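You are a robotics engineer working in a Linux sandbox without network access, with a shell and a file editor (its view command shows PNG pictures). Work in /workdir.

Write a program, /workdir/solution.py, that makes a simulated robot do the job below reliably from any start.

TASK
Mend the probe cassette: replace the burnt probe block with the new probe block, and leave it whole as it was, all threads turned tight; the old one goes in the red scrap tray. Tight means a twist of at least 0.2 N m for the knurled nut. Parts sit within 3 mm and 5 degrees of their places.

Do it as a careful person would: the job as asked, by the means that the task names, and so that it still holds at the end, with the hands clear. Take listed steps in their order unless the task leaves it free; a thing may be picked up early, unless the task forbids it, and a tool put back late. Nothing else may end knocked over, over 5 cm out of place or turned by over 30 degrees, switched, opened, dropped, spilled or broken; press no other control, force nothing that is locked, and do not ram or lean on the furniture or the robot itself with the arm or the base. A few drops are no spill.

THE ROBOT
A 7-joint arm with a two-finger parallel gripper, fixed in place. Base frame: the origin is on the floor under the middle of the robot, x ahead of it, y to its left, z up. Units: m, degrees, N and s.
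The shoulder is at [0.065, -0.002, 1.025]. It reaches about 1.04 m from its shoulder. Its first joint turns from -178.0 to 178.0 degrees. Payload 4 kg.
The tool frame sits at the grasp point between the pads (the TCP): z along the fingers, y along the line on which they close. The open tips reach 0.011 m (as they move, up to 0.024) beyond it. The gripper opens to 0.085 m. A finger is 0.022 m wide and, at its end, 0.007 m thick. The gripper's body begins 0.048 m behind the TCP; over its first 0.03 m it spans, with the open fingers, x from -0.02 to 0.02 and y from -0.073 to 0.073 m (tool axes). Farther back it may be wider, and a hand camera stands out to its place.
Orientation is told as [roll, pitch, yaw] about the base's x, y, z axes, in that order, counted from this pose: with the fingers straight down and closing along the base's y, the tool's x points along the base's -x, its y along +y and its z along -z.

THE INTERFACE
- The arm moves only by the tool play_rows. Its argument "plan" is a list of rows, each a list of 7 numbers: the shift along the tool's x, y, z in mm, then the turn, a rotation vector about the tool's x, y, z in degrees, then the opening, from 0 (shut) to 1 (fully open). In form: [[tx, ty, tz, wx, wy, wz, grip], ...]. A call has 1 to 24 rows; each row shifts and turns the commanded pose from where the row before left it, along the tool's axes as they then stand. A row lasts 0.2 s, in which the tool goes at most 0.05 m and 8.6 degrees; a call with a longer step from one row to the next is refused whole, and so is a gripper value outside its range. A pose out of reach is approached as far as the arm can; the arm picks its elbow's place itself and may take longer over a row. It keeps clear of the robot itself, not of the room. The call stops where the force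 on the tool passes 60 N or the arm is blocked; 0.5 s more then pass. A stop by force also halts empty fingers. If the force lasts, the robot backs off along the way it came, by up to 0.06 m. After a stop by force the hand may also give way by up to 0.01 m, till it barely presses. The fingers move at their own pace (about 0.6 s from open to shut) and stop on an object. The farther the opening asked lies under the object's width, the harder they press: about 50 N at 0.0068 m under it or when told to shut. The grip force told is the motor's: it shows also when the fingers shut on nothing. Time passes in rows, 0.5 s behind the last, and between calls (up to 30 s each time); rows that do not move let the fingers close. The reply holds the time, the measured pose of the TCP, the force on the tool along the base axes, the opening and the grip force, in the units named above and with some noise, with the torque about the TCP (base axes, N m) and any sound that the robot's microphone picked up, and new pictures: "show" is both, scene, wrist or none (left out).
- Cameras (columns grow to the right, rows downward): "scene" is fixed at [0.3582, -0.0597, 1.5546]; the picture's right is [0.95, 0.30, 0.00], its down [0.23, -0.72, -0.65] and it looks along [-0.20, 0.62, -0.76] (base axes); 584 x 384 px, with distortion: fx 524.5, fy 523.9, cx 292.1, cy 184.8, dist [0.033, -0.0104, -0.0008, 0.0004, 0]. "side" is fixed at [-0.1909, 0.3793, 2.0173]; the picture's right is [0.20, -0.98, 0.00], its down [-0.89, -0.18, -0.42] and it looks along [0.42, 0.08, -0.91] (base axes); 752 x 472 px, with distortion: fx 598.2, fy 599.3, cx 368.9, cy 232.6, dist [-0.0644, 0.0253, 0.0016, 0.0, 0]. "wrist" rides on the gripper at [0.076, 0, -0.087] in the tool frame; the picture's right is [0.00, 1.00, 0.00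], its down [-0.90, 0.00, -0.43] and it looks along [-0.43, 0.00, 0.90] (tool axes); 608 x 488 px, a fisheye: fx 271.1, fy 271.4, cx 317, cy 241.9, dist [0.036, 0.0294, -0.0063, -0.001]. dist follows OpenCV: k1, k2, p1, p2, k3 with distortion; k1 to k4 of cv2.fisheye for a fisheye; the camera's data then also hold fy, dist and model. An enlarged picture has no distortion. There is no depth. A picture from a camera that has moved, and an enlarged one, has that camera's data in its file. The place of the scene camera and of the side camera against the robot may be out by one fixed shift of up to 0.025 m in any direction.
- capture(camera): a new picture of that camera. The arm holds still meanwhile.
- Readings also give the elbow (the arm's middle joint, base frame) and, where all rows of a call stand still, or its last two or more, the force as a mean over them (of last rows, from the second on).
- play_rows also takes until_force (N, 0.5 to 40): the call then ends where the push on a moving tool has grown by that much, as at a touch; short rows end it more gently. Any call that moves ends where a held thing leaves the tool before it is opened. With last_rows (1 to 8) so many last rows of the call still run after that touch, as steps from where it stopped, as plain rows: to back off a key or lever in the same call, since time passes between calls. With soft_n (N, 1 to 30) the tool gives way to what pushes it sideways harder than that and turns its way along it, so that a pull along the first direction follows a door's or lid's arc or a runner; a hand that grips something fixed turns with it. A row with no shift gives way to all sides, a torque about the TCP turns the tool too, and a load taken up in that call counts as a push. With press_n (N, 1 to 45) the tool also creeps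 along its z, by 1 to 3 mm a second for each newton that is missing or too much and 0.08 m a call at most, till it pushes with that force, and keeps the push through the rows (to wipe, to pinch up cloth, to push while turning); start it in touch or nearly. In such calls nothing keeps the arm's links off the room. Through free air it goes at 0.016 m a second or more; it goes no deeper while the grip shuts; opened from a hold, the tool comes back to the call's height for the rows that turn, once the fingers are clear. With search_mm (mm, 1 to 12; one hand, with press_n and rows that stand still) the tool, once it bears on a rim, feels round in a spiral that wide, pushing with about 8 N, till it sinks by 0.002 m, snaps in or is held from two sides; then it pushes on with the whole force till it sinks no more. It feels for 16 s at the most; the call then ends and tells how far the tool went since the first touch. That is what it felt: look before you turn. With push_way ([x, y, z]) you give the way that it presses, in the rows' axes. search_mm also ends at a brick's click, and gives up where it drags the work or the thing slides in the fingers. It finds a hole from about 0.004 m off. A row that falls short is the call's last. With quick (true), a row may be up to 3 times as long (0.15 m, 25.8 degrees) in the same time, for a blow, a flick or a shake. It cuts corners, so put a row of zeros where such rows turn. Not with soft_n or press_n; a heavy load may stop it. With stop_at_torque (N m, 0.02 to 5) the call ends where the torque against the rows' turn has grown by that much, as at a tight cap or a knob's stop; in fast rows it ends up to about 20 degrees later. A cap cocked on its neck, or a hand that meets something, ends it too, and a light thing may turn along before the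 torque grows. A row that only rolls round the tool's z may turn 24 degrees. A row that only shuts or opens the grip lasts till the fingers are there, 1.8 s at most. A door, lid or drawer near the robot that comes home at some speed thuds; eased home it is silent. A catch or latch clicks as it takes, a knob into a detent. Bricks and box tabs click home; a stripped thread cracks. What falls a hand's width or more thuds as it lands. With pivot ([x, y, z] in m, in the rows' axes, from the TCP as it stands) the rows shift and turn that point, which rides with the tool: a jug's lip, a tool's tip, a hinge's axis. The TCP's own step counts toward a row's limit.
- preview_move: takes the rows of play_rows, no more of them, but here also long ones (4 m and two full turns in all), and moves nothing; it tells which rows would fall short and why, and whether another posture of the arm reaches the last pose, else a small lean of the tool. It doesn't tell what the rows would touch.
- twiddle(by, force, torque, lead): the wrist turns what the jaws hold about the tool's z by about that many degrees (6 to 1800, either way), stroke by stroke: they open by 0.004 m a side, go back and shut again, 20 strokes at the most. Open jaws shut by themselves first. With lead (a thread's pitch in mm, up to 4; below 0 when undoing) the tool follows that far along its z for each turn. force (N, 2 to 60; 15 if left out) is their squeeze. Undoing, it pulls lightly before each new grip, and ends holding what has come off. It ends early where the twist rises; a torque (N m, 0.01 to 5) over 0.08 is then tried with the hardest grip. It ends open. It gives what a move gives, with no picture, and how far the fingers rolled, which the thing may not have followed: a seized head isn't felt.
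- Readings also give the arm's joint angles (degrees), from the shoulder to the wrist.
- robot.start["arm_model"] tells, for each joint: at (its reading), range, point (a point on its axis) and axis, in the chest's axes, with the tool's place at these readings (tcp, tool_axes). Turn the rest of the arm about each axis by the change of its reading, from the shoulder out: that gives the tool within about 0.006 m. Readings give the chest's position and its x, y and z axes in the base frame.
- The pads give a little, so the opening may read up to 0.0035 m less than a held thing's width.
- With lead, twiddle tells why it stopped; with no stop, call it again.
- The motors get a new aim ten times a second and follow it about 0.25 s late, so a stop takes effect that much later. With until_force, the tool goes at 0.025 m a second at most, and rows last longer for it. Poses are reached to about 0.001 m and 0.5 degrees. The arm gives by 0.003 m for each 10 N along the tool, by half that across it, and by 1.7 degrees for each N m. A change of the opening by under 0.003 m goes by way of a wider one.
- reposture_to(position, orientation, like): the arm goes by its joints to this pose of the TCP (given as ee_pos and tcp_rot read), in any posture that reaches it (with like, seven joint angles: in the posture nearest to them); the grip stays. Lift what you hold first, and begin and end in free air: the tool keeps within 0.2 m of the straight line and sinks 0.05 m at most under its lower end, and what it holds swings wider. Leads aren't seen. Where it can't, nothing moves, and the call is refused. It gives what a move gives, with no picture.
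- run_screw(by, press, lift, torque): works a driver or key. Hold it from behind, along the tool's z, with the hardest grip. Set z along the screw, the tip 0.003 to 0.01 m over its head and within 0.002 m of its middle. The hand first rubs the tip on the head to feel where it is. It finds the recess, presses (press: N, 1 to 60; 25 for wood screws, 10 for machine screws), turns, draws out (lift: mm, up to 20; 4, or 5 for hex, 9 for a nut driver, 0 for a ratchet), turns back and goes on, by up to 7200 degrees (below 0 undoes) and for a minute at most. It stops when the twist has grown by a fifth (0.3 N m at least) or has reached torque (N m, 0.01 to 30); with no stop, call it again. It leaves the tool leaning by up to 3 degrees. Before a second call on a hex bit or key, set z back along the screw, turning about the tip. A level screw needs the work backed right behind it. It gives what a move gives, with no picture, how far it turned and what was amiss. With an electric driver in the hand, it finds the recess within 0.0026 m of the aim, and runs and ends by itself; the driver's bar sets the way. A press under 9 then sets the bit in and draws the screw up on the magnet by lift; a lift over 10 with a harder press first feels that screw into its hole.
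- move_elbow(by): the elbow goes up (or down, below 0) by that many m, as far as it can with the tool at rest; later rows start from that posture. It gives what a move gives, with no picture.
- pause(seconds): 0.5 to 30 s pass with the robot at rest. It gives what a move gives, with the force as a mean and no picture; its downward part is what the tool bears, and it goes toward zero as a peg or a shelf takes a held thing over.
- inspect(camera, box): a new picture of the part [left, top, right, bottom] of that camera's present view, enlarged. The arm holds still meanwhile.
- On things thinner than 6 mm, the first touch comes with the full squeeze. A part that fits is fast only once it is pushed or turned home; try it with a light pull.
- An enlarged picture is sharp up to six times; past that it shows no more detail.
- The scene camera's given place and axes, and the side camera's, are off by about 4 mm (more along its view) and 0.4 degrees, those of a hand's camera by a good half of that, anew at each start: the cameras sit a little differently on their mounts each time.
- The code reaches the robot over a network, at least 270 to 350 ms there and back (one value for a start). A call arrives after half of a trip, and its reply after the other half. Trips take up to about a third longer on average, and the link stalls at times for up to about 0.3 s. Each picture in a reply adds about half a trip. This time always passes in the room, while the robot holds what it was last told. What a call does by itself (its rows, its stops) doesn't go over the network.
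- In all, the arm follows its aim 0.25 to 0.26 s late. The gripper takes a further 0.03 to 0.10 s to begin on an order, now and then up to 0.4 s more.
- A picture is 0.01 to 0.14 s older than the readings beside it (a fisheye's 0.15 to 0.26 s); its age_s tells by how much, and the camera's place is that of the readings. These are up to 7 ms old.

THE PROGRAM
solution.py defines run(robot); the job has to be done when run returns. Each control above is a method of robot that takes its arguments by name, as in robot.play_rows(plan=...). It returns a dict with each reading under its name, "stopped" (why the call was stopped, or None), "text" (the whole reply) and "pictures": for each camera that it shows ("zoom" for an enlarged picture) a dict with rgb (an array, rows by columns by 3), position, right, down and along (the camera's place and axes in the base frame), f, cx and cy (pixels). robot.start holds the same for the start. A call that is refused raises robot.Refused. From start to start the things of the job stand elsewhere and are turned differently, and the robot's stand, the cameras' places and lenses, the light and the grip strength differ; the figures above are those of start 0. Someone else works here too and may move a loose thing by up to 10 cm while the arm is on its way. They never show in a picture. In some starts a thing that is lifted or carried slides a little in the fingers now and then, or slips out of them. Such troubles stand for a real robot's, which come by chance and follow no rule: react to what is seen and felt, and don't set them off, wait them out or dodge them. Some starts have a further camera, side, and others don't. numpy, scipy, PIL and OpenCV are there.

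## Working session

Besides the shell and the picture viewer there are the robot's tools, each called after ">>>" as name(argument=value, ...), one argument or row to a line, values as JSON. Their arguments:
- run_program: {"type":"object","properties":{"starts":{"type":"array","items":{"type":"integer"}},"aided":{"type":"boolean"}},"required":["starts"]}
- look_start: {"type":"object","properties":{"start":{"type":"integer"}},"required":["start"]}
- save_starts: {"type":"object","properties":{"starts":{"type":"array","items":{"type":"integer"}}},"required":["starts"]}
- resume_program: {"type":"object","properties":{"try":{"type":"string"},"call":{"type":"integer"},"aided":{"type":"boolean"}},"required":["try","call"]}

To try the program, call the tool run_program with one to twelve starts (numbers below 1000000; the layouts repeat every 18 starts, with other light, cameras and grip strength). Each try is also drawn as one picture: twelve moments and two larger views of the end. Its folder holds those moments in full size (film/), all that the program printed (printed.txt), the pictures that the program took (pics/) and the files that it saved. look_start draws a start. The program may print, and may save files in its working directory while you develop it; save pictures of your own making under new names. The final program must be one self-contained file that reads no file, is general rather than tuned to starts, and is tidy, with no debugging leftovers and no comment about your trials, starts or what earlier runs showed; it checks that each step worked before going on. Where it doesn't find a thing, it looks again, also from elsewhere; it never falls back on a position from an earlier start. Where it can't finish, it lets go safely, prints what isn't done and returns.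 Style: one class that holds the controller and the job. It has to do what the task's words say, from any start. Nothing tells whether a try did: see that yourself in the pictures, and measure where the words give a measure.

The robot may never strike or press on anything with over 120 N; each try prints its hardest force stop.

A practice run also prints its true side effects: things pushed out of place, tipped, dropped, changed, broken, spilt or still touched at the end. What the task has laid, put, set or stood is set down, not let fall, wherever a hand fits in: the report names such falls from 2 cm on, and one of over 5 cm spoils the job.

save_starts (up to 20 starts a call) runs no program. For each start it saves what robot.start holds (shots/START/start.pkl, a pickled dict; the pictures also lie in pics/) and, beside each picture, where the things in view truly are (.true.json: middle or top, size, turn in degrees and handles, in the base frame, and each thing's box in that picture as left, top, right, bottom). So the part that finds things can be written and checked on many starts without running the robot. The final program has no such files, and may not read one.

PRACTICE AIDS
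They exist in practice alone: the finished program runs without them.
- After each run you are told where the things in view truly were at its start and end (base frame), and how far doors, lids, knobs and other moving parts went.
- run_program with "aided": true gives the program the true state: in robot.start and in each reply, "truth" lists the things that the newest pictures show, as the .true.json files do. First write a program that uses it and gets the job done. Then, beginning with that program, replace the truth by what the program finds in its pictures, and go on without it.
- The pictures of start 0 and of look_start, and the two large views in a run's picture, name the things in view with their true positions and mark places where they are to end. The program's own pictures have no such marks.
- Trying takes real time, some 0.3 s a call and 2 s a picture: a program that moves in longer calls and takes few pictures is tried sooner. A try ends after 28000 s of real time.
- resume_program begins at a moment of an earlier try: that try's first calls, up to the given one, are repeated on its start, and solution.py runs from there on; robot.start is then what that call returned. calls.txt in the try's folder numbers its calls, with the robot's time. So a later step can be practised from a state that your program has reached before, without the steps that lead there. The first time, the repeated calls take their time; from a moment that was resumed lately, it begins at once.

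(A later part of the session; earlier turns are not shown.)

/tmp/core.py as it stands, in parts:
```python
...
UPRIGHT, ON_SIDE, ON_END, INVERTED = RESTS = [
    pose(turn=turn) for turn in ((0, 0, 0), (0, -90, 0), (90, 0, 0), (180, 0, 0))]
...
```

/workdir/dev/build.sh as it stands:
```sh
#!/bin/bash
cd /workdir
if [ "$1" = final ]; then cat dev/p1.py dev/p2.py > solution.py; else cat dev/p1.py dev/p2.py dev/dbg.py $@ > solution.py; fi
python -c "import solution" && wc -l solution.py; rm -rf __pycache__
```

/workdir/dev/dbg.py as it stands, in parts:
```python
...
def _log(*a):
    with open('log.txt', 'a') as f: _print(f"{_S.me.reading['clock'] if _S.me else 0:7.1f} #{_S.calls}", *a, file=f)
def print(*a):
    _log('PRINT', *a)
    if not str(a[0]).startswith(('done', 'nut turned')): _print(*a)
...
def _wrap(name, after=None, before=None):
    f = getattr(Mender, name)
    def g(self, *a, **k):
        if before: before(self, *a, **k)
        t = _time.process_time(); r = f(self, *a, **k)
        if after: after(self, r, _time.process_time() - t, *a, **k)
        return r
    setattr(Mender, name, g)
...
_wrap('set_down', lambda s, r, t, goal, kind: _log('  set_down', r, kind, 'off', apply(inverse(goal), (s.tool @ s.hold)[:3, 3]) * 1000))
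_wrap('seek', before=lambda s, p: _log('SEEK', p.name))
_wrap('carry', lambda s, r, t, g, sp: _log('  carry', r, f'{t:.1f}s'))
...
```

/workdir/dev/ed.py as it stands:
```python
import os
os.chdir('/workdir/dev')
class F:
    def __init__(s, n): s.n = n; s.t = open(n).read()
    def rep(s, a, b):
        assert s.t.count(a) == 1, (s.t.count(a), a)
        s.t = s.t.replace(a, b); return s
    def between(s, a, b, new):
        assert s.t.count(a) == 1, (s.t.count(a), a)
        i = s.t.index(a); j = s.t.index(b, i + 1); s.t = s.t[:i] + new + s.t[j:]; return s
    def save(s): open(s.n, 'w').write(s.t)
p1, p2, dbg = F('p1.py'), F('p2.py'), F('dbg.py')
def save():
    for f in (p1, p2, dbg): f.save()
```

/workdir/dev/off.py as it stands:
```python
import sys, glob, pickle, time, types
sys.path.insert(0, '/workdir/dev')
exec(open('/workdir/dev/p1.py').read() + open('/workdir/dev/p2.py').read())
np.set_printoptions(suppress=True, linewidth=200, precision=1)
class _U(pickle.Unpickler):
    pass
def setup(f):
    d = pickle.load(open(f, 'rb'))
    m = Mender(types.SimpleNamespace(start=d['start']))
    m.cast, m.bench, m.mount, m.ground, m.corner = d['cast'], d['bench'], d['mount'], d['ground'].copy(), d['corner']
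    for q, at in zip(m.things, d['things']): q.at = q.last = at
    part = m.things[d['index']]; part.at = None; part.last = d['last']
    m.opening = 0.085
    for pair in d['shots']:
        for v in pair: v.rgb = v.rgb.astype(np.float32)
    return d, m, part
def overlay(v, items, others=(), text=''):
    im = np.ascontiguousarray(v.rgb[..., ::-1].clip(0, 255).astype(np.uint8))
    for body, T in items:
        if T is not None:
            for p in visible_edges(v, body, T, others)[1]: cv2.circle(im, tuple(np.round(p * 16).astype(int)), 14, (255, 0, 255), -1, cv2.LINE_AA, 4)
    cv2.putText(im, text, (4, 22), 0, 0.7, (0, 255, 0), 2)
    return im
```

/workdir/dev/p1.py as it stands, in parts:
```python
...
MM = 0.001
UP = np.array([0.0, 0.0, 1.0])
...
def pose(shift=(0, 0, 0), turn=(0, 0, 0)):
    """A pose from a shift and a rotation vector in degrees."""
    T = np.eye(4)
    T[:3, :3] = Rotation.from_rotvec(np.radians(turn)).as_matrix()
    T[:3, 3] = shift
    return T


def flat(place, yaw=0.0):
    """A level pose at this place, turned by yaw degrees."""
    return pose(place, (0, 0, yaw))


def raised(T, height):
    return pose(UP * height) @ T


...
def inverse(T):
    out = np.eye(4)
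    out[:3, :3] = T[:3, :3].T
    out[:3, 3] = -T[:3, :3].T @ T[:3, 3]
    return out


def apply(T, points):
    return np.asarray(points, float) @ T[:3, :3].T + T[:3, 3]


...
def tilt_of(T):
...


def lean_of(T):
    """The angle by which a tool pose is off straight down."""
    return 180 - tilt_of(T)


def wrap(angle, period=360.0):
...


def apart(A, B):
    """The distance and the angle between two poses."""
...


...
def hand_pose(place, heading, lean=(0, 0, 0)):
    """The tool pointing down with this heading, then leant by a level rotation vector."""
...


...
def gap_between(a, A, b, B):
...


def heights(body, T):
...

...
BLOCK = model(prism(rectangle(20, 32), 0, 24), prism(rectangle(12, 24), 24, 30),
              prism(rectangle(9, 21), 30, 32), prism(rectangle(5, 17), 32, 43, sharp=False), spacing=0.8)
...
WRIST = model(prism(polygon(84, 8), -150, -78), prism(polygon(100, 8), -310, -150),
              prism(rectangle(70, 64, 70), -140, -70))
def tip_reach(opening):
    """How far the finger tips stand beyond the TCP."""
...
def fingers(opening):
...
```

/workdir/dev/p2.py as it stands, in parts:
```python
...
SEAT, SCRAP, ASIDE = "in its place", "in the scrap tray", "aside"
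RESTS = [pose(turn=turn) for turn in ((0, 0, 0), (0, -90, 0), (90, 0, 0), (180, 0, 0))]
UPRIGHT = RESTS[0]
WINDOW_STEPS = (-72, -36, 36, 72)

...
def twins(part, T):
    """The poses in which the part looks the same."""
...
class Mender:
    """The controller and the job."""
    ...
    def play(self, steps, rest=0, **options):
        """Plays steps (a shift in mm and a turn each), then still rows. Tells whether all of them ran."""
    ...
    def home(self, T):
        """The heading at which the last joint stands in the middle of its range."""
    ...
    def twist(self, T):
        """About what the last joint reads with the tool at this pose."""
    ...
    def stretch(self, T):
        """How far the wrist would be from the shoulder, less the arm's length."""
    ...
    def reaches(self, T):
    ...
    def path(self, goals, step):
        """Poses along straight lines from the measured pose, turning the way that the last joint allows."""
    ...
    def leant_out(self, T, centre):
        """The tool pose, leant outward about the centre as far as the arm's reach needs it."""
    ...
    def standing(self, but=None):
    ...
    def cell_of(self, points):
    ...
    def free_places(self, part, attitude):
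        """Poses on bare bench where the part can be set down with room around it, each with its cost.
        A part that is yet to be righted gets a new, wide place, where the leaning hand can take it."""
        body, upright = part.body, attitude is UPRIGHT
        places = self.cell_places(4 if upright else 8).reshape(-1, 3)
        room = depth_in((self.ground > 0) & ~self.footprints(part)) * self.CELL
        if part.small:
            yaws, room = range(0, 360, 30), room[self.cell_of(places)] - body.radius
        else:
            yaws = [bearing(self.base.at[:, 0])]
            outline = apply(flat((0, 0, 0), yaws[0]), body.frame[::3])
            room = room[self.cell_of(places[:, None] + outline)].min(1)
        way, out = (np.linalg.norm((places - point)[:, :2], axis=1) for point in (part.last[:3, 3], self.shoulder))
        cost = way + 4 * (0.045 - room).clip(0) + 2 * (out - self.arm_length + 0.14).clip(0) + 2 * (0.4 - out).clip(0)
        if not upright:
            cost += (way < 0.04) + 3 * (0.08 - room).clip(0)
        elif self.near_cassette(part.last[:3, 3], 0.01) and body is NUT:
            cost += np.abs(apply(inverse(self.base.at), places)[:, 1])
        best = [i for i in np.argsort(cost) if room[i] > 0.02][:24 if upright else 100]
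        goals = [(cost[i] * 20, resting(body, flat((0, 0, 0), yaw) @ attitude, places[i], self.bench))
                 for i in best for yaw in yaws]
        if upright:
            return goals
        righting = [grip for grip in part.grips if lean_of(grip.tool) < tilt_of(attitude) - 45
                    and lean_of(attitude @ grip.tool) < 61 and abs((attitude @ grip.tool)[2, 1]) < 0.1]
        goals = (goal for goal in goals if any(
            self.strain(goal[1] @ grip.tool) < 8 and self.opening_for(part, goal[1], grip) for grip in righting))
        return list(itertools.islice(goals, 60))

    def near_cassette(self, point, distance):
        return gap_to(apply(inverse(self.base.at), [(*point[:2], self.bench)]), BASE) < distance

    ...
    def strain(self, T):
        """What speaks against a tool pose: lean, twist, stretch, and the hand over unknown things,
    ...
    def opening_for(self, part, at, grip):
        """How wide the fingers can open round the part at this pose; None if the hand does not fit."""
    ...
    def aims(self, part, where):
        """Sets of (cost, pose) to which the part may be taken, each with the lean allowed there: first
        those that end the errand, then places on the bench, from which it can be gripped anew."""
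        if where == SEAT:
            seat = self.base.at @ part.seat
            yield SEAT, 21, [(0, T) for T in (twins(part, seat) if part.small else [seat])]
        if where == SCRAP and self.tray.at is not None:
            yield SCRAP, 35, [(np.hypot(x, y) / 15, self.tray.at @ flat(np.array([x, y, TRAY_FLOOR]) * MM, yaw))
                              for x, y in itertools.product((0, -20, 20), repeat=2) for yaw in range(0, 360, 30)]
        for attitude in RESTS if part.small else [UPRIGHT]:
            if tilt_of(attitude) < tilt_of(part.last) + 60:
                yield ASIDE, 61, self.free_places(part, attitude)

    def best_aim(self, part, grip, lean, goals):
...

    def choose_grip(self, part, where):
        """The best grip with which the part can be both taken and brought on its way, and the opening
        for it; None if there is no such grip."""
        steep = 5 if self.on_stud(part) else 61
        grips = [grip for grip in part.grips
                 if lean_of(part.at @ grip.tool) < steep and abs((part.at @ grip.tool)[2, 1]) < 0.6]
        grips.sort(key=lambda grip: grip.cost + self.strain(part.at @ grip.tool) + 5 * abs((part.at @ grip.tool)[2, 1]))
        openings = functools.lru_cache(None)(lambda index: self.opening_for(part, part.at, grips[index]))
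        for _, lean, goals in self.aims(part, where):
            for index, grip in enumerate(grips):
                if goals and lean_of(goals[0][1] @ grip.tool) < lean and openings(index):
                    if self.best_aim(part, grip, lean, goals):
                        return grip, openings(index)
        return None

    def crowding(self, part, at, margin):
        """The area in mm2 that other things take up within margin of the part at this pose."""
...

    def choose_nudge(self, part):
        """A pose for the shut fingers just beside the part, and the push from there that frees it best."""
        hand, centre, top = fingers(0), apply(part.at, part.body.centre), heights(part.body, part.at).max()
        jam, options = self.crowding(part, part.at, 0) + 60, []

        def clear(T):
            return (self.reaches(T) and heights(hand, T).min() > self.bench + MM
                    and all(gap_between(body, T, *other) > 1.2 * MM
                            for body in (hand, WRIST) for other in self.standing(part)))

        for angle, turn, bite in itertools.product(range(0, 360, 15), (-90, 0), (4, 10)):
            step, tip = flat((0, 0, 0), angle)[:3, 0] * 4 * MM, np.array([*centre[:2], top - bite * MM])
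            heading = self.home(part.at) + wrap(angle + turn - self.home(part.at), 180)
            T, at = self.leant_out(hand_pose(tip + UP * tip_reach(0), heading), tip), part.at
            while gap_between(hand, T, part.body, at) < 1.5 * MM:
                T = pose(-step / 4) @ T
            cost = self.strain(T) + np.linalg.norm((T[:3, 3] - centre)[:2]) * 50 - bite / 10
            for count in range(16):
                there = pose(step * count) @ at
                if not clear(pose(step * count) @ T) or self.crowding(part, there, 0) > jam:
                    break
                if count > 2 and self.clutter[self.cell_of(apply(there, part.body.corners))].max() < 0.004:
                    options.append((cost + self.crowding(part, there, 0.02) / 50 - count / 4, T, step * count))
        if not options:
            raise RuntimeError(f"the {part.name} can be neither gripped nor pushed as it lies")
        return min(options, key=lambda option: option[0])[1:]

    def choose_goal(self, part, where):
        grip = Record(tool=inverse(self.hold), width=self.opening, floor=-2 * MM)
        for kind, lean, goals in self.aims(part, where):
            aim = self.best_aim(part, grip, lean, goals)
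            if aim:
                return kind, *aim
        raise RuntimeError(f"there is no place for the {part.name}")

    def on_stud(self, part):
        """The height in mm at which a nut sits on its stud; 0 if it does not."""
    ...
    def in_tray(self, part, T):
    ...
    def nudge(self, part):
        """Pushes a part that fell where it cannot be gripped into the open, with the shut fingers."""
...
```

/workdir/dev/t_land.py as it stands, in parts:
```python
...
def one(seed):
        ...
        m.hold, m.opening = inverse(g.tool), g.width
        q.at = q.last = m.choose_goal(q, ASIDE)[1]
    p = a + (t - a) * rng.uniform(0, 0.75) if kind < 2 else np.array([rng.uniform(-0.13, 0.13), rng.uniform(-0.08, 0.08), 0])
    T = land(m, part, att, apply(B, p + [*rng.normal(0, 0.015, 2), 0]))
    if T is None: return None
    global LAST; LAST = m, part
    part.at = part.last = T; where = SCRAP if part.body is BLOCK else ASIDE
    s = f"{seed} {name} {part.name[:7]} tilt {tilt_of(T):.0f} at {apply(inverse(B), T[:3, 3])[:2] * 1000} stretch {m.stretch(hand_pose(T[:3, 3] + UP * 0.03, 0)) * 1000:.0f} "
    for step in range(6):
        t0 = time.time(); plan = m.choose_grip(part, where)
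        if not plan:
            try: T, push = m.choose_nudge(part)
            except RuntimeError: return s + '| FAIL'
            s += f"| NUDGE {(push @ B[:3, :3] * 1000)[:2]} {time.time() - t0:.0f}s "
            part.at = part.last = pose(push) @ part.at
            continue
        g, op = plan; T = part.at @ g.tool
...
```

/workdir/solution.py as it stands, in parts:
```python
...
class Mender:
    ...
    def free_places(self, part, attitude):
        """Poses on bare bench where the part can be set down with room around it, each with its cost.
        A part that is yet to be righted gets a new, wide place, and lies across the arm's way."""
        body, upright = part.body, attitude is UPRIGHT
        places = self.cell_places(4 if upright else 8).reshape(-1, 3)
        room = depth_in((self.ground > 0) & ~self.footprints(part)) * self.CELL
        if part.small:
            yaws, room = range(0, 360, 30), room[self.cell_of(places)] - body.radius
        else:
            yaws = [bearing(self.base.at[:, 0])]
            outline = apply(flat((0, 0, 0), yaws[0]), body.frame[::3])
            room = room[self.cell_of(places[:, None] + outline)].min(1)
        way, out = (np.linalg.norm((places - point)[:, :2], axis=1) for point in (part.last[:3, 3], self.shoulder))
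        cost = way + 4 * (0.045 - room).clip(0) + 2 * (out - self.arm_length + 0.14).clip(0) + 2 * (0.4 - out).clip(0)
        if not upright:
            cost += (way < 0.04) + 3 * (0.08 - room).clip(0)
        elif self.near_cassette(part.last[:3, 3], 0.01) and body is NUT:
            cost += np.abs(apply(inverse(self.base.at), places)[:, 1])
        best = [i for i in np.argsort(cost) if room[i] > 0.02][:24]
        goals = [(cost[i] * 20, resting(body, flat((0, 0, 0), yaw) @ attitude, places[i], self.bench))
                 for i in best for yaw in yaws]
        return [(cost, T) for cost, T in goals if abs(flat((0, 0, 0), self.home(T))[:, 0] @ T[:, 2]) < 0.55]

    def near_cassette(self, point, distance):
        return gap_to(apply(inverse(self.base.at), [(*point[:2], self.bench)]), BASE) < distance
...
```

```bash
cd /workdir/dev && cp p2.py p2_look.py && python - <<'E'
from ed import *
p2.rep('''A part that is yet to be righted gets a new, wide place, where the leaning hand can take it."""''','''A part that is yet to be righted gets a new, wide place, and lies across the arm's way."""''')
p2.rep("[:24 if upright else 100]","[:24]")
p2.between('''        if upright:
            return goals
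''','''    def near_cassette(''','''        return [(cost, T) for cost, T in goals if abs(flat((0, 0, 0), self.home(T))[:, 0] @ T[:, 2]) < 0.55]

''')
save()
E
export OMP_NUM_THREADS=1 OPENBLAS_NUM_THREADS=1; time timeout 570 python t_land.py 300 2>/tmp/land.txt | cut -c1-260; wc -l /tmp/land.txt
```

```text
299 narrow 74 nudge 35 fail 14
7 start13 old pro tilt 90 at [-142.5 -103.7] stretch -194 | NUDGE [ 15.4 -58. ] 5s | w20 c0.1 lean 60 -> in th tilt 0 
11 start9 old pro tilt 90 at [-81.1 -82.8] stretch 6 | NUDGE [ 58.  -15.5] 7s | NUDGE [ 30. -52.] 10s | NUDGE [60.  0.] 8s | NUDGE [58.  15.5] 9s | NUDGE [-30. -52.] 8s | NUDGE [ 58.  -15.5] 7s LOOP
31 start13 old pro tilt 90 at [-132.6  -86.2] stretch -210 | NUDGE [ 12.  -20.8] 4s | w32 c0.5 lean 0 -> aside tilt 90 | w32 c1.5 lean 30 -> aside tilt 0 | w32 c0.0 lean 0 -> in th tilt 0 
35 start9 old pro tilt 90 at [-131.6  -41.1] stretch -42 | NUDGE [ 41.6 -24. ] 4s | w20 c0.5 lean 10 -> aside tilt 90 | w20 c0.5 lean 0 -> aside tilt 90 | w20 c0.5 lean 0 -> aside tilt 90 | w20 c0.5 lean 0 -> aside tilt 90 | w20 c0.3 lean 30 -> aside tilt 0 LO
48 start12 old pro tilt 90 at [-38.3 -73.3] stretch -13 | NUDGE [ 58.  -15.4] 6s | NUDGE [ 15.6 -57.9] 9s | NUDGE [60.   0.1] 7s | NUDGE [60.   0.1] 7s | NUDGE [60.   0.1] 6s | NUDGE [60.   0.1] 7s LOOP
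56 start4 old pro tilt 90 at [-137.4  -61.8] stretch -125 | NUDGE [ 15.3 -58. ] 3s | w32 c0.5 lean 0 -> aside tilt 90 | w32 c1.5 lean 30 -> aside tilt 0 | w32 c0.0 lean 0 -> in th tilt 0 
77 start9 old pro tilt 90 at [-81.3 -53.1] stretch -24 | NUDGE [ 15.5 -58. ] 4s | w32 c1.1 lean 20 -> aside tilt 90 | w32 c0.5 lean 0 -> aside tilt 90 | w32 c0.5 lean 0 -> aside tilt 90 | w32 c0.5 lean 0 -> aside tilt 90 | w32 c1.5 lean 30 -> aside tilt 0 LOOP
91 start13 knurled tilt 90 at [100.8 -50.6] stretch -158 | NUDGE [60.  -0.1] 4s | w25 c1.5 lean 30 -> aside tilt 0 
93 start5 knurled tilt 90 at [ -8.7 -61.2] stretch -124 | NUDGE [-42.3 -42.6] 5s | w25 c0.5 lean 0 -> aside tilt 90 | w25 c1.5 lean 30 -> aside tilt 0 
102 start12 old pro tilt 90 at [-128.6 -115.3] stretch 25 | NUDGE [  0.1 -48. ] 2s | FAIL
107 start9 old pro tilt 90 at [ -73.9 -103.1] stretch 27 | NUDGE [-15.5 -58. ] 11s | NUDGE [60.  0.] 8s | NUDGE [ 58.  -15.5] 6s | NUDGE [ 58.  -15.5] 10s | NUDGE [ 54.1 -14.5] 5s | NUDGE [-24.  -41.6] 7s LOOP
119 start9 knurled tilt 90 at [ 75.9 -59.2] stretch 26 | NUDGE [60.  0.] 4s | w25 c1.6 lean 30 -> aside tilt 90 | w25 c0.8 lean 50 -> aside tilt 0 
121 start13 old pro tilt 90 at [-138.6  -45.9] stretch -251 | NUDGE [-15.4  58. ] 3s | w32 c1.8 lean 20 -> aside tilt 90 | w32 c1.5 lean 30 -> aside tilt 0 | w20 c0.0 lean 0 -> in th tilt 0 
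124 start8 old pro tilt 90 at [-134.8  -93.4] stretch -199 | NUDGE [20.8 12. ] 4s | w20 c0.5 lean 0 -> aside tilt 90 | w20 c0.1 lean 60 -> in th tilt 0 
147 start5 old pro tilt 90 at [-134.2  -79.4] stretch -146 | NUDGE [-15.7  57.9] 3s | w32 c1.1 lean 0 -> aside tilt 90 | w32 c1.5 lean 30 -> aside tilt 0 | w32 c0.0 lean 0 -> in th tilt 0 
161 start9 old pro tilt 90 at [-71.8 -52.8] stretch -23 | NUDGE [ 52. -30.] 4s | w32 c1.8 lean 30 -> aside tilt 90 | w32 c0.5 lean 0 -> aside tilt 90 | w32 c0.5 lean 0 -> aside tilt 90 | w32 c0.5 lean 0 -> aside tilt 90 | w32 c1.5 lean 30 -> aside tilt 0 LOOP
167 start9 knurled tilt 180 at [  9.5 -54.5] stretch -0 | w25 c2.6 lean 10 -> aside tilt 180 | w25 c1.5 lean 0 -> aside tilt 180 | w25 c3.1 lean 40 -> aside tilt 90 | w25 c0.5 lean 0 -> aside tilt 90 | w25 c0.5 lean 0 -> aside tilt 90 | w25 c0.5 lean 0 -> asid
179 start9 old pro tilt 0 at [-136.5 -111. ] stretch 25 | NUDGE [58.  15.5] 6s | w20 c0.1 lean 10 -> in th tilt 0 
185 start9 old pro tilt 90 at [-34.9 -48.3] stretch -18 | NUDGE [ 52. -30.] 5s | w20 c0.7 lean 40 -> aside tilt 90 | w20 c0.5 lean 0 -> aside tilt 90 | w20 c0.5 lean 0 -> aside tilt 90 | w20 c0.5 lean 0 -> aside tilt 90 | w20 c0.3 lean 30 -> aside tilt 0 LOOP
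187 start13 knurled tilt 90 at [ -1.5 -52.1] stretch -206 | NUDGE [-58.  -15.4] 3s | w25 c1.5 lean 30 -> aside tilt 0 
196 start8 old pro tilt 90 at [-138.4 -121.7] stretch -173 | NUDGE [ -0. -56.] 3s | NUDGE [-11.6   3.1] 5s | NUDGE [11.6  3.1] 5s | NUDGE [-10.4  -6. ] 5s | NUDGE [11.6  3.1] 5s | NUDGE [-11.6  -3.1] 5s LOOP
197 start9 old pro tilt 90 at [-132.1  -94. ] stretch 10 | NUDGE [ 58.  -15.5] 3s | w20 c0.4 lean 10 -> aside tilt 90 | w20 c0.1 lean 60 -> in th tilt 0 
220 start8 old pro tilt 90 at [-137.7  -72.5] stretch -220 | NUDGE [-15.5  58. ] 3s | w32 c1.6 lean 0 -> aside tilt 90 | w32 c1.5 lean 30 -> aside tilt 0 | w32 c0.0 lean 0 -> in th tilt 0 
222 start12 old pro tilt 90 at [-106.5  -77.5] stretch -13 | NUDGE [ 14.6 -54.1] 2s | NUDGE [60.   0.1] 4s | NUDGE [ 58.  -15.4] 6s | NUDGE [60.   0.1] 6s | NUDGE [60.   0.1] 8s | NUDGE [60.   0.1] 6s LOOP
225 start5 old pro tilt 90 at [-130.8  -66.4] stretch -158 | NUDGE [-0.2 60. ] 2s | w32 c20.4 lean 0 -> aside tilt 90 | w32 c1.5 lean 30 -> aside tilt 0 | w20 c0.0 lean 0 -> in th tilt 0 
226 start8 old pro tilt 90 at [-141.3 -117. ] stretch -178 | NUDGE [ -0. -60.] 4s | w20 c20.4 lean 0 -> aside tilt 90 | w20 c0.1 lean 60 -> in th tilt 0 
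245 start9 old pro tilt 90 at [ 25.  -60.3] stretch 9 | NUDGE [ 58.  -15.5] 3s | NUDGE [60.  0.] 3s | NUDGE [58.  15.5] 6s | NUDGE [52. 30.] 8s | NUDGE [52. 30.] 8s | NUDGE [52. 30.] 7s LOOP
249 start5 old pro tilt 90 at [-129.1  -86.7] stretch -137 | NUDGE [-0.2 60. ] 3s | w20 c1.5 lean 20 -> aside tilt 90 | w20 c0.1 lean 60 -> in th tilt 0 
251 start9 old pro tilt 90 at [-82.2 -50. ] stretch -27 | NUDGE [-30. -52.] 6s | w20 c0.6 lean 20 -> aside tilt 90 | w20 c0.5 lean 0 -> aside tilt 90 | w20 c0.5 lean 0 -> aside tilt 90 | w20 c0.5 lean 0 -> aside tilt 90 | w20 c0.3 lean 30 -> aside tilt 0 LOOP
258 start12 knurled tilt 180 at [ 59.7 -62.1] stretch -8 | w25 c2.0 lean 10 -> aside tilt 180 | w25 c1.5 lean 0 -> aside tilt 180 | w25 c1.5 lean 0 -> aside tilt 180 | w25 c1.5 lean 0 -> aside tilt 180 | w25 c1.5 lean 0 -> aside tilt 180 | w25 c1.5 lean 0 -> a
261 start5 knurled tilt 90 at [108.9 -55.6] stretch -71 | NUDGE [60.   0.2] 6s | w25 c0.5 lean 0 -> aside tilt 90 | w25 c1.5 lean 30 -> aside tilt 0 
265 start13 old pro tilt 90 at [-140.   -52.4] stretch -244 | NUDGE [ 0.1 60. ] 5s | w20 c1.1 lean 0 -> aside tilt 90 | w20 c0.1 lean 60 -> in th tilt 0 
269 start9 old pro tilt 90 at [-19.4 -65.7] stretch 2 | NUDGE [-58.  -15.5] 2s | w32 c1.0 lean 10 -> aside tilt 90 | w32 c1.5 lean 30 -> aside tilt 0 | w32 c0.0 lean 0 -> in th tilt 0 
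271 start13 old pro tilt 90 at [-133.1  -98.4] stretch -198 | NUDGE [ 15.4 -58. ] 4s | w20 c20.4 lean 0 -> aside tilt 90 | w20 c1.3 lean 60 -> in th tilt 0 
273 start5 old pro tilt 90 at [-124.4 -132.6] stretch -92 | NUDGE [  0.2 -52. ] 2s | w32 c0.5 lean 0 -> aside tilt 90 | w32 c1.5 lean 30 -> aside tilt 0 | w32 c0.0 lean 0 -> in th tilt 0 
279 start5 old pro tilt 90 at [-130.7  -83.7] stretch -141 | NUDGE [-15.7  57.9] 3s | w32 c1.1 lean 0 -> aside tilt 90 | w32 c1.5 lean 30 -> aside tilt 0 | w32 c0.0 lean 0 -> in th tilt 0 
288 start12 old pro tilt 90 at [-137.4  -54.4] stretch -35 | NUDGE [ 15.6 -57.9] 3s | w32 c1.1 lean 20 -> aside tilt 90 | w32 c1.5 lean 30 -> aside tilt 0 | w32 c0.1 lean 10 -> in th tilt 0 
299 /tmp/land.txt
real	6m52.789s
user	13m7.135s
sys	0m6.252s
```

```bash
cd /workdir/dev && python - <<'E'
from ed import *
p2.rep('''            cost += (way < 0.04) + 3 * (0.08 - room).clip(0)
''','''            cost += (way < 0.04) - 0.7 * way + 3 * (0.1 - room).clip(0) + 2 * (out - self.arm_length + 0.2).clip(0)
''')
p2.between('''    def choose_grip(self, part, where):''','''        openings = functools''','''    def grips_for(self, part):
        """The grips that suit the way the part lies, the best first."""
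        steep = 5 if self.on_stud(part) else 61
        tools = [(grip, part.at @ grip.tool) for grip in part.grips]
        ranked = [(grip.cost + self.strain(T) + 5 * abs(T[2, 1]), grip)
                  for grip, T in tools if lean_of(T) < steep and abs(T[2, 1]) < 0.6]
        return [grip for _, grip in sorted(ranked, key=lambda entry: entry[0])]

    def choose_grip(self, part, where):
        """The best grip with which the part can be both taken and brought on its way, and the opening
        for it; None if there is no such grip."""
        grips = self.grips_for(part)
''')
p2.between('''    def choose_nudge(self, part):''','''    def choose_goal(''','''    def nudges(self, part):
        """Ways to push the part: a cost, a pose for the shut fingers just beside it, and the push."""
        hand, others, home = fingers(0), self.standing(part), self.home(part.at)
        centre, top = apply(part.at, part.body.centre), heights(part.body, part.at).max()
        jam = self.crowding(part, part.at, 0) + 60
        for angle, turn, bite in itertools.product(range(0, 360, 15), (-90, 0), (4, 10)):
            way, tip = flat((0, 0, 0), angle)[:3, 0], np.array([*centre[:2], top - bite * MM])
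            T = self.leant_out(hand_pose(tip + UP * tip_reach(0), home + wrap(angle + turn - home, 180)), tip)
            while gap_between(hand, T, part.body, part.at) < 1.5 * MM:
                T = pose(-way * MM) @ T
            cost = self.strain(T) + 50 * np.linalg.norm((T[:3, 3] - centre)[:2]) - bite / 10
            for length in range(0, 61, 6):
                push = way * length * MM
                tool, there = pose(push) @ T, pose(push) @ part.at
                if (not self.reaches(tool) or heights(hand, tool).min() < self.bench + MM
                        or any(gap_between(body, tool, *other) < 1.2 * MM for body in (hand, WRIST) for other in others)
                        or self.crowding(part, there, 0) > jam):
                    break
                if length > 10 and self.clutter[self.cell_of(apply(there, part.body.corners))].max() < self.CELL:
                    rest = self.crowding(part, there, 0.02) / 50 + 2 * self.strain(hand_pose(tip + push, home))
                    yield cost + rest - length / 12, T, push

    def choose_nudge(self, part):
        """The best push after which the part can be gripped, or else the one that frees it most."""
        nudges, grips = sorted(self.nudges(part), key=lambda nudge: nudge[0]), self.grips_for(part)
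        if not nudges:
            raise RuntimeError(f"the {part.name} can be neither gripped nor pushed as it lies")
        return next((nudge for nudge in nudges[:60]
                     if any(self.opening_for(part, pose(nudge[2]) @ part.at, grip) for grip in grips)), nudges[0])[1:]

''')
save()
E
sed -i 's/for step in range(6)/for step in range(8)/' t_land.py
cat > t_some.py <<'E'
import sys; ks=list(map(int,sys.argv[1:])); sys.argv=['x']
from t_land import *
with Pool(2) as p:
    for s in p.imap(one, ks): print(s.replace('aside tilt','as').replace(' lean',' l'), flush=True)
E
export OMP_NUM_THREADS=1 OPENBLAS_NUM_THREADS=1; time timeout 570 python t_some.py 11 35 48 77 102 107 161 167 185 196 222 245 251 258 | cut -c1-330
```

```text
11 start9 old pro tilt 90 at [-81.1 -82.8] stretch 6 | NUDGE [58.  15.5] 5s | w20 c0.9 l 30 -> as 0 | w20 c0.0 l 0 -> in th tilt 0 
35 start9 old pro tilt 90 at [-131.6  -41.1] stretch -42 | NUDGE [15.6 -9. ] 2s | w20 c1.8 l 20 -> as 90 | w20 c0.3 l 30 -> as 0 | w20 c0.0 l 0 -> in th tilt 0 
48 start12 old pro tilt 90 at [-38.3 -73.3] stretch -13 | NUDGE [-48.   -0.1] 4s | w32 c1.1 l 10 -> as 90 | w32 c1.5 l 30 -> as 0 | w32 c0.1 l 10 -> in th tilt 0 
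77 start9 old pro tilt 90 at [-81.3 -53.1] stretch -24 | NUDGE [-40.6 -10.9] 3s | w32 c1.1 l 10 -> as 90 | w32 c1.5 l 30 -> as 0 | w32 c0.0 l 0 -> in th tilt 0 
102 start12 old pro tilt 90 at [-128.6 -115.3] stretch 25 | NUDGE [-0.1 60. ] 2s | NUDGE [ 21.1 -36.3] 2s | w32 c0.4 l 10 -> as 90 | w32 c1.5 l 30 -> as 0 | w32 c0.1 l 10 -> in th tilt 0 
107 start9 old pro tilt 90 at [ -73.9 -103.1] stretch 27 | NUDGE [-42.4  42.4] 7s | w20 c1.7 l 10 -> as 90 | w20 c0.2 l 50 -> as 0 | w32 c0.0 l 0 -> in th tilt 0 
161 start9 old pro tilt 90 at [-71.8 -52.8] stretch -23 | NUDGE [ 31.2 -18. ] 3s | w32 c1.1 l 20 -> as 90 | w32 c1.5 l 30 -> as 0 | w32 c0.0 l 0 -> in th tilt 0 
167 start9 knurled tilt 180 at [  9.5 -54.5] stretch -0 | w25 c2.6 l 10 -> as 180 | w25 c3.1 l 40 -> as 90 | w25 c1.5 l 30 -> as 0 
185 start9 old pro tilt 90 at [-34.9 -48.3] stretch -18 | NUDGE [-58.  -15.5] 4s | w20 c0.5 l 10 -> as 90 | w20 c0.3 l 30 -> as 0 | w20 c0.0 l 0 -> in th tilt 0 
196 start8 old pro tilt 90 at [-138.4 -121.7] stretch -173 | NUDGE [10.9 40.6] 3s | w32 c0.5 l 0 -> as 90 | w32 c1.5 l 30 -> as 0 | w32 c0.0 l 0 -> in th tilt 0 
222 start12 old pro tilt 90 at [-106.5  -77.5] stretch -13 | NUDGE [ 7.7 29. ] 1s | w32 c1.5 l 30 -> as 0 | w32 c0.1 l 10 -> in th tilt 0 
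245 start9 old pro tilt 90 at [ 25.  -60.3] stretch 9 | NUDGE [-58.  -15.5] 2s | NUDGE [-58.   15.5] 2s | w32 c0.5 l 0 -> as 90 | w32 c1.5 l 30 -> as 0 | w32 c0.0 l 0 -> in th tilt 0 
251 start9 old pro tilt 90 at [-82.2 -50. ] stretch -27 | NUDGE [-48.  -0.] 3s | w20 c0.5 l 0 -> as 90 | w20 c0.3 l 30 -> as 0 | w20 c0.0 l 0 -> in th tilt 0 
258 start12 knurled tilt 180 at [ 59.7 -62.1] stretch -8 | w25 c2.0 l 10 -> as 180 | w25 c1.5 l 0 -> as 180 | w25 c1.5 l 0 -> as 180 | w25 c1.5 l 0 -> as 180 | w25 c1.5 l 0 -> as 180 | w25 c1.5 l 0 -> as 180 | w25 c1.5 l 0 -> as 180 | w25 c1.5 l 0 -> as 180 LOOP
real	0m31.769s
user	1m0.220s
sys	0m0.566s
```

```bash
cd /workdir/dev && export OMP_NUM_THREADS=1 OPENBLAS_NUM_THREADS=1; python t_land.py 258 258 | head -1; python - <<'E'
import sys; sys.argv=['x']
import t_land; from t_land import *
one(258); m,part=t_land.LAST
gs=m.grips_for(part)
for g in gs:
    T=part.at@g.tool
    if 35<lean_of(T):
        op=m.opening_for(part,part.at,g)
        if op: print(round(lean_of(T)),g.cost,round(m.strain(T),1),[ (round(lean_of(r@g.tool)), round((r@g.tool)[2,1],2)) for r in RESTS[1:3]], [bool(m.best_aim(part,g,61,m.free_places(part,r))) for r in RESTS[1:3]])
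print(len(gs), [(round(lean_of(part.at@g.tool)), m.reaches(part.at@g.tool), round(m.stretch(part.at@g.tool),3), round(m.twist(part.at@g.tool))) for g in gs if abs((RESTS[1]@g.tool)[2,1])<0.1 and 35<lean_of(part.at@g.tool)<45 and g.cost>2.3])
E
```

```text
258 start12 knurled tilt 180 at [ 59.7 -62.1] stretch -8 | w25 c2.0 lean 10 -> aside tilt 180 [-271.8   78.8] st -204 | w25 c1.5 lean 0 -> aside tilt 180 [-317.    78.7] st -132 | w25 c1.5 lean 0 -> aside tilt 180 [-271.8   78.8] st -146 | w25 c1.5 lean 0 -> aside tilt 180 [-317.    78.7] st -132 | w25 c1.5 lean 0 -> aside tilt 180 [-271.8   78.8] st -146 | w25 c1.5 lean 0 -> aside tilt 180 [-317.    78.7] st -132 | w25 c1.5 lean 0 -> aside tilt 180 [-271.8   78.8] st -146 | w25 c1.5 lean 0 -> aside tilt 180 [-317.    78.7] st -132 LOOP
40 2.5 4.0 [(109, np.float64(-0.87)), (124, np.float64(0.5))] [False, False]
40 2.5 4.0 [(90, np.float64(-1.0)), (130, np.float64(0.0))] [False, False]
40 2.5 4.1 [(124, np.float64(-0.5)), (109, np.float64(0.87))] [False, False]
40 2.5 4.2 [(71, np.float64(-0.87)), (124, np.float64(-0.5))] [False, False]
40 2.5 4.3 [(130, np.float64(0.0)), (90, np.float64(1.0))] [False, False]
40 2.5 4.5 [(56, np.float64(-0.5)), (109, np.float64(-0.87))] [False, False]
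40 2.5 4.6 [(124, np.float64(0.5)), (71, np.float64(0.87))] [False, False]
50 2.4499999999999997 5.0 [(113, np.float64(-0.87)), (132, np.float64(0.5))] [False, False]
50 2.4499999999999997 5.0 [(90, np.float64(-1.0)), (140, np.float64(0.0))] [False, False]
50 2.4499999999999997 5.1 [(132, np.float64(-0.5)), (113, np.float64(0.87))] [False, False]
40 3.0999999999999996 4.5 [(124, np.float64(-0.5)), (71, np.float64(-0.87))] [False, False]
50 2.4499999999999997 5.2 [(67, np.float64(-0.87)), (132, np.float64(-0.5))] [False, False]
40 3.0999999999999996 4.6 [(56, np.float64(0.5)), (109, np.float64(0.87))] [False, False]
50 2.4499999999999997 5.3 [(140, np.float64(0.0)), (90, np.float64(1.0))] [False, False]
50 2.4499999999999997 5.5 [(48, np.float64(-0.5)), (113, np.float64(-0.87))] [False, False]
40 3.0999999999999996 4.9 [(130, np.float64(-0.0)), (90, np.float64(-1.0))] [False, False]
50 2.4499999999999997 5.7 [(132, np.float64(0.5)), (67, np.float64(0.87))] [False, False]
40 3.0999999999999996 5.1 [(71, np.float64(0.87)), (124, np.float64(0.5))] [False, False]
40 3.0999999999999996 5.4 [(124, np.float64(0.5)), (109, np.float64(-0.87))] [False, False]
40 3.0999999999999996 5.7 [(90, np.float64(1.0)), (130, np.float64(-0.0))] [False, False]
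40 2.5 6.5 [(50, np.float64(-0.0)), (90, np.float64(-1.0))] [False, False]
780 [(40, True, np.float64(-0.187), 67), (40, True, np.float64(-0.187), -113), (40, True, np.float64(-0.187), 67), (40, True, np.float64(-0.187), -113), (40, True, np.float64(-0.015), 64), (40, True, np.float64(-0.02), 64), (40, True, np.float64(-0.02), -116), (40, True, np.float64(-0.015), -116)]
```

```bash
cd /workdir/dev && python - <<'E'
from ed import *
p2.rep('''UPRIGHT = RESTS[0]
''','''UPRIGHT, *SIDES, INVERTED = RESTS
''')
p2.rep('''        for attitude in RESTS if part.small else [UPRIGHT]:
''','''        sides = [T for side in SIDES for T in twins(part, side)]
        for attitude in [UPRIGHT, *sides, INVERTED] if part.small else [UPRIGHT]:
''')
save()
E
export OMP_NUM_THREADS=1 OPENBLAS_NUM_THREADS=1; time timeout 575 python t_land.py 400 2>/tmp/land.txt | cut -c1-260 | grep "LOOP\|FAIL\|narrow"; wc -l /tmp/land.txt; awk -F'|' '{print NF-1}' /tmp/land.txt | sort | uniq -c
```

```text
399 narrow 93 nudge 52 fail 1
334 start8 knurled tilt 0 at [-136.   -36.8] stretch -256 | NUDGE [ -3.1 -11.6] 3s | FAIL
399 /tmp/land.txt
    137 1
    124 2
    108 3
     26 4
      4 5
real	3m38.352s
user	7m10.056s
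sys	0m2.961s
```

```bash
cd /workdir/dev && python - <<'E'
from ed import *
dbg.rep("_wrap('seek', before","""_wrap('choose_nudge', lambda s, r, t, p: _log(f'NUDGE {p.name}', 'rel', apply(inverse(s.base.at), apply(p.at, p.body.centre)) * 1000, f'tilt {tilt_of(p.at):.0f}', 'push', r[1] @ s.base.at[:3, :3] * 1000, f'lean {lean_of(r[0]):.0f} {t:.1f}s'))
_wrap('seek', before""")
save()
E
cat > x_nudge.py <<'E'

# ======== injected drops and forced nudges (development only) ========
_rng = np.random.default_rng()
_carry, _count, _force = Mender.carry, {}, set()
def _slip_carry(self, goal, spare):
    part = self.held
    if _count.get(id(part), 0) >= 1 or _rng.random() > (1 if part is self.burnt else 0.6 if part.body is BLOCK else 0.25 if part.small else 0.5) or apart(self.tool, goal)[0] < 0.03:
        return _carry(self, goal, spare)
    _count[id(part)] = _count.get(id(part), 0) + 1
    move = self.move
    def cut(*path, **k):
        del self.move
        poses = self.path(path, 0.015)
        if part.small:
            good = [i for i, T in enumerate(poses) if 2 < i < len(poses) - 3 and self.crowding(part, raised(T @ self.hold, self.bench - heights(part.body, T @ self.hold).min()), 0.008) > 20 and not self.in_tray(part, T @ self.hold) and not self.near_cassette(apply(T @ self.hold, part.body.centre), -0.008)]
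        else:
            good = [i for i, T in enumerate(poses) if 0.012 < abs(apply(inverse(self.base.at), (T @ self.hold)[:3, 3])[1]) < 0.04]
        n = _rng.choice(good) if good else _rng.integers(2, len(poses))
        move(*poses[:n + 1], step=0.016)
        at, order = self.tool @ self.hold, self.order
        _log('INJECT', part.name, 'from', np.round(apply(inverse(self.base.at), at[:3, 3]) * 1000), f'{n}/{len(poses)}')
        self.order = self.opening + 0.008
        self.held = None; self.play([], rest=3); self.held = part
        self.order = order
        if part.small and _rng.random() < 0.7: _force.add(id(part))
        return move(*poses[n + 1:n + 3] or poses[-1:], rest=3)
    self.move = cut
    return _carry(self, goal, spare)
Mender.carry = _slip_carry
_choose = Mender.choose_grip
def _forced(self, part, where):
    if id(part) in _force:
        _force.discard(id(part)); _log('FORCED nudge'); return None
    return _choose(self, part, where)
Mender.choose_grip = _forced
_bring = Mender.bring
def _short(self, part, where):
    if part is self.retainer and where == SEAT: raise RuntimeError('TEST OVER')
    return _bring(self, part, where)
Mender.bring = _short
E
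cd /workdir && dev/build.sh dev/x_nudge.py
```

```text
1682 solution.py
```

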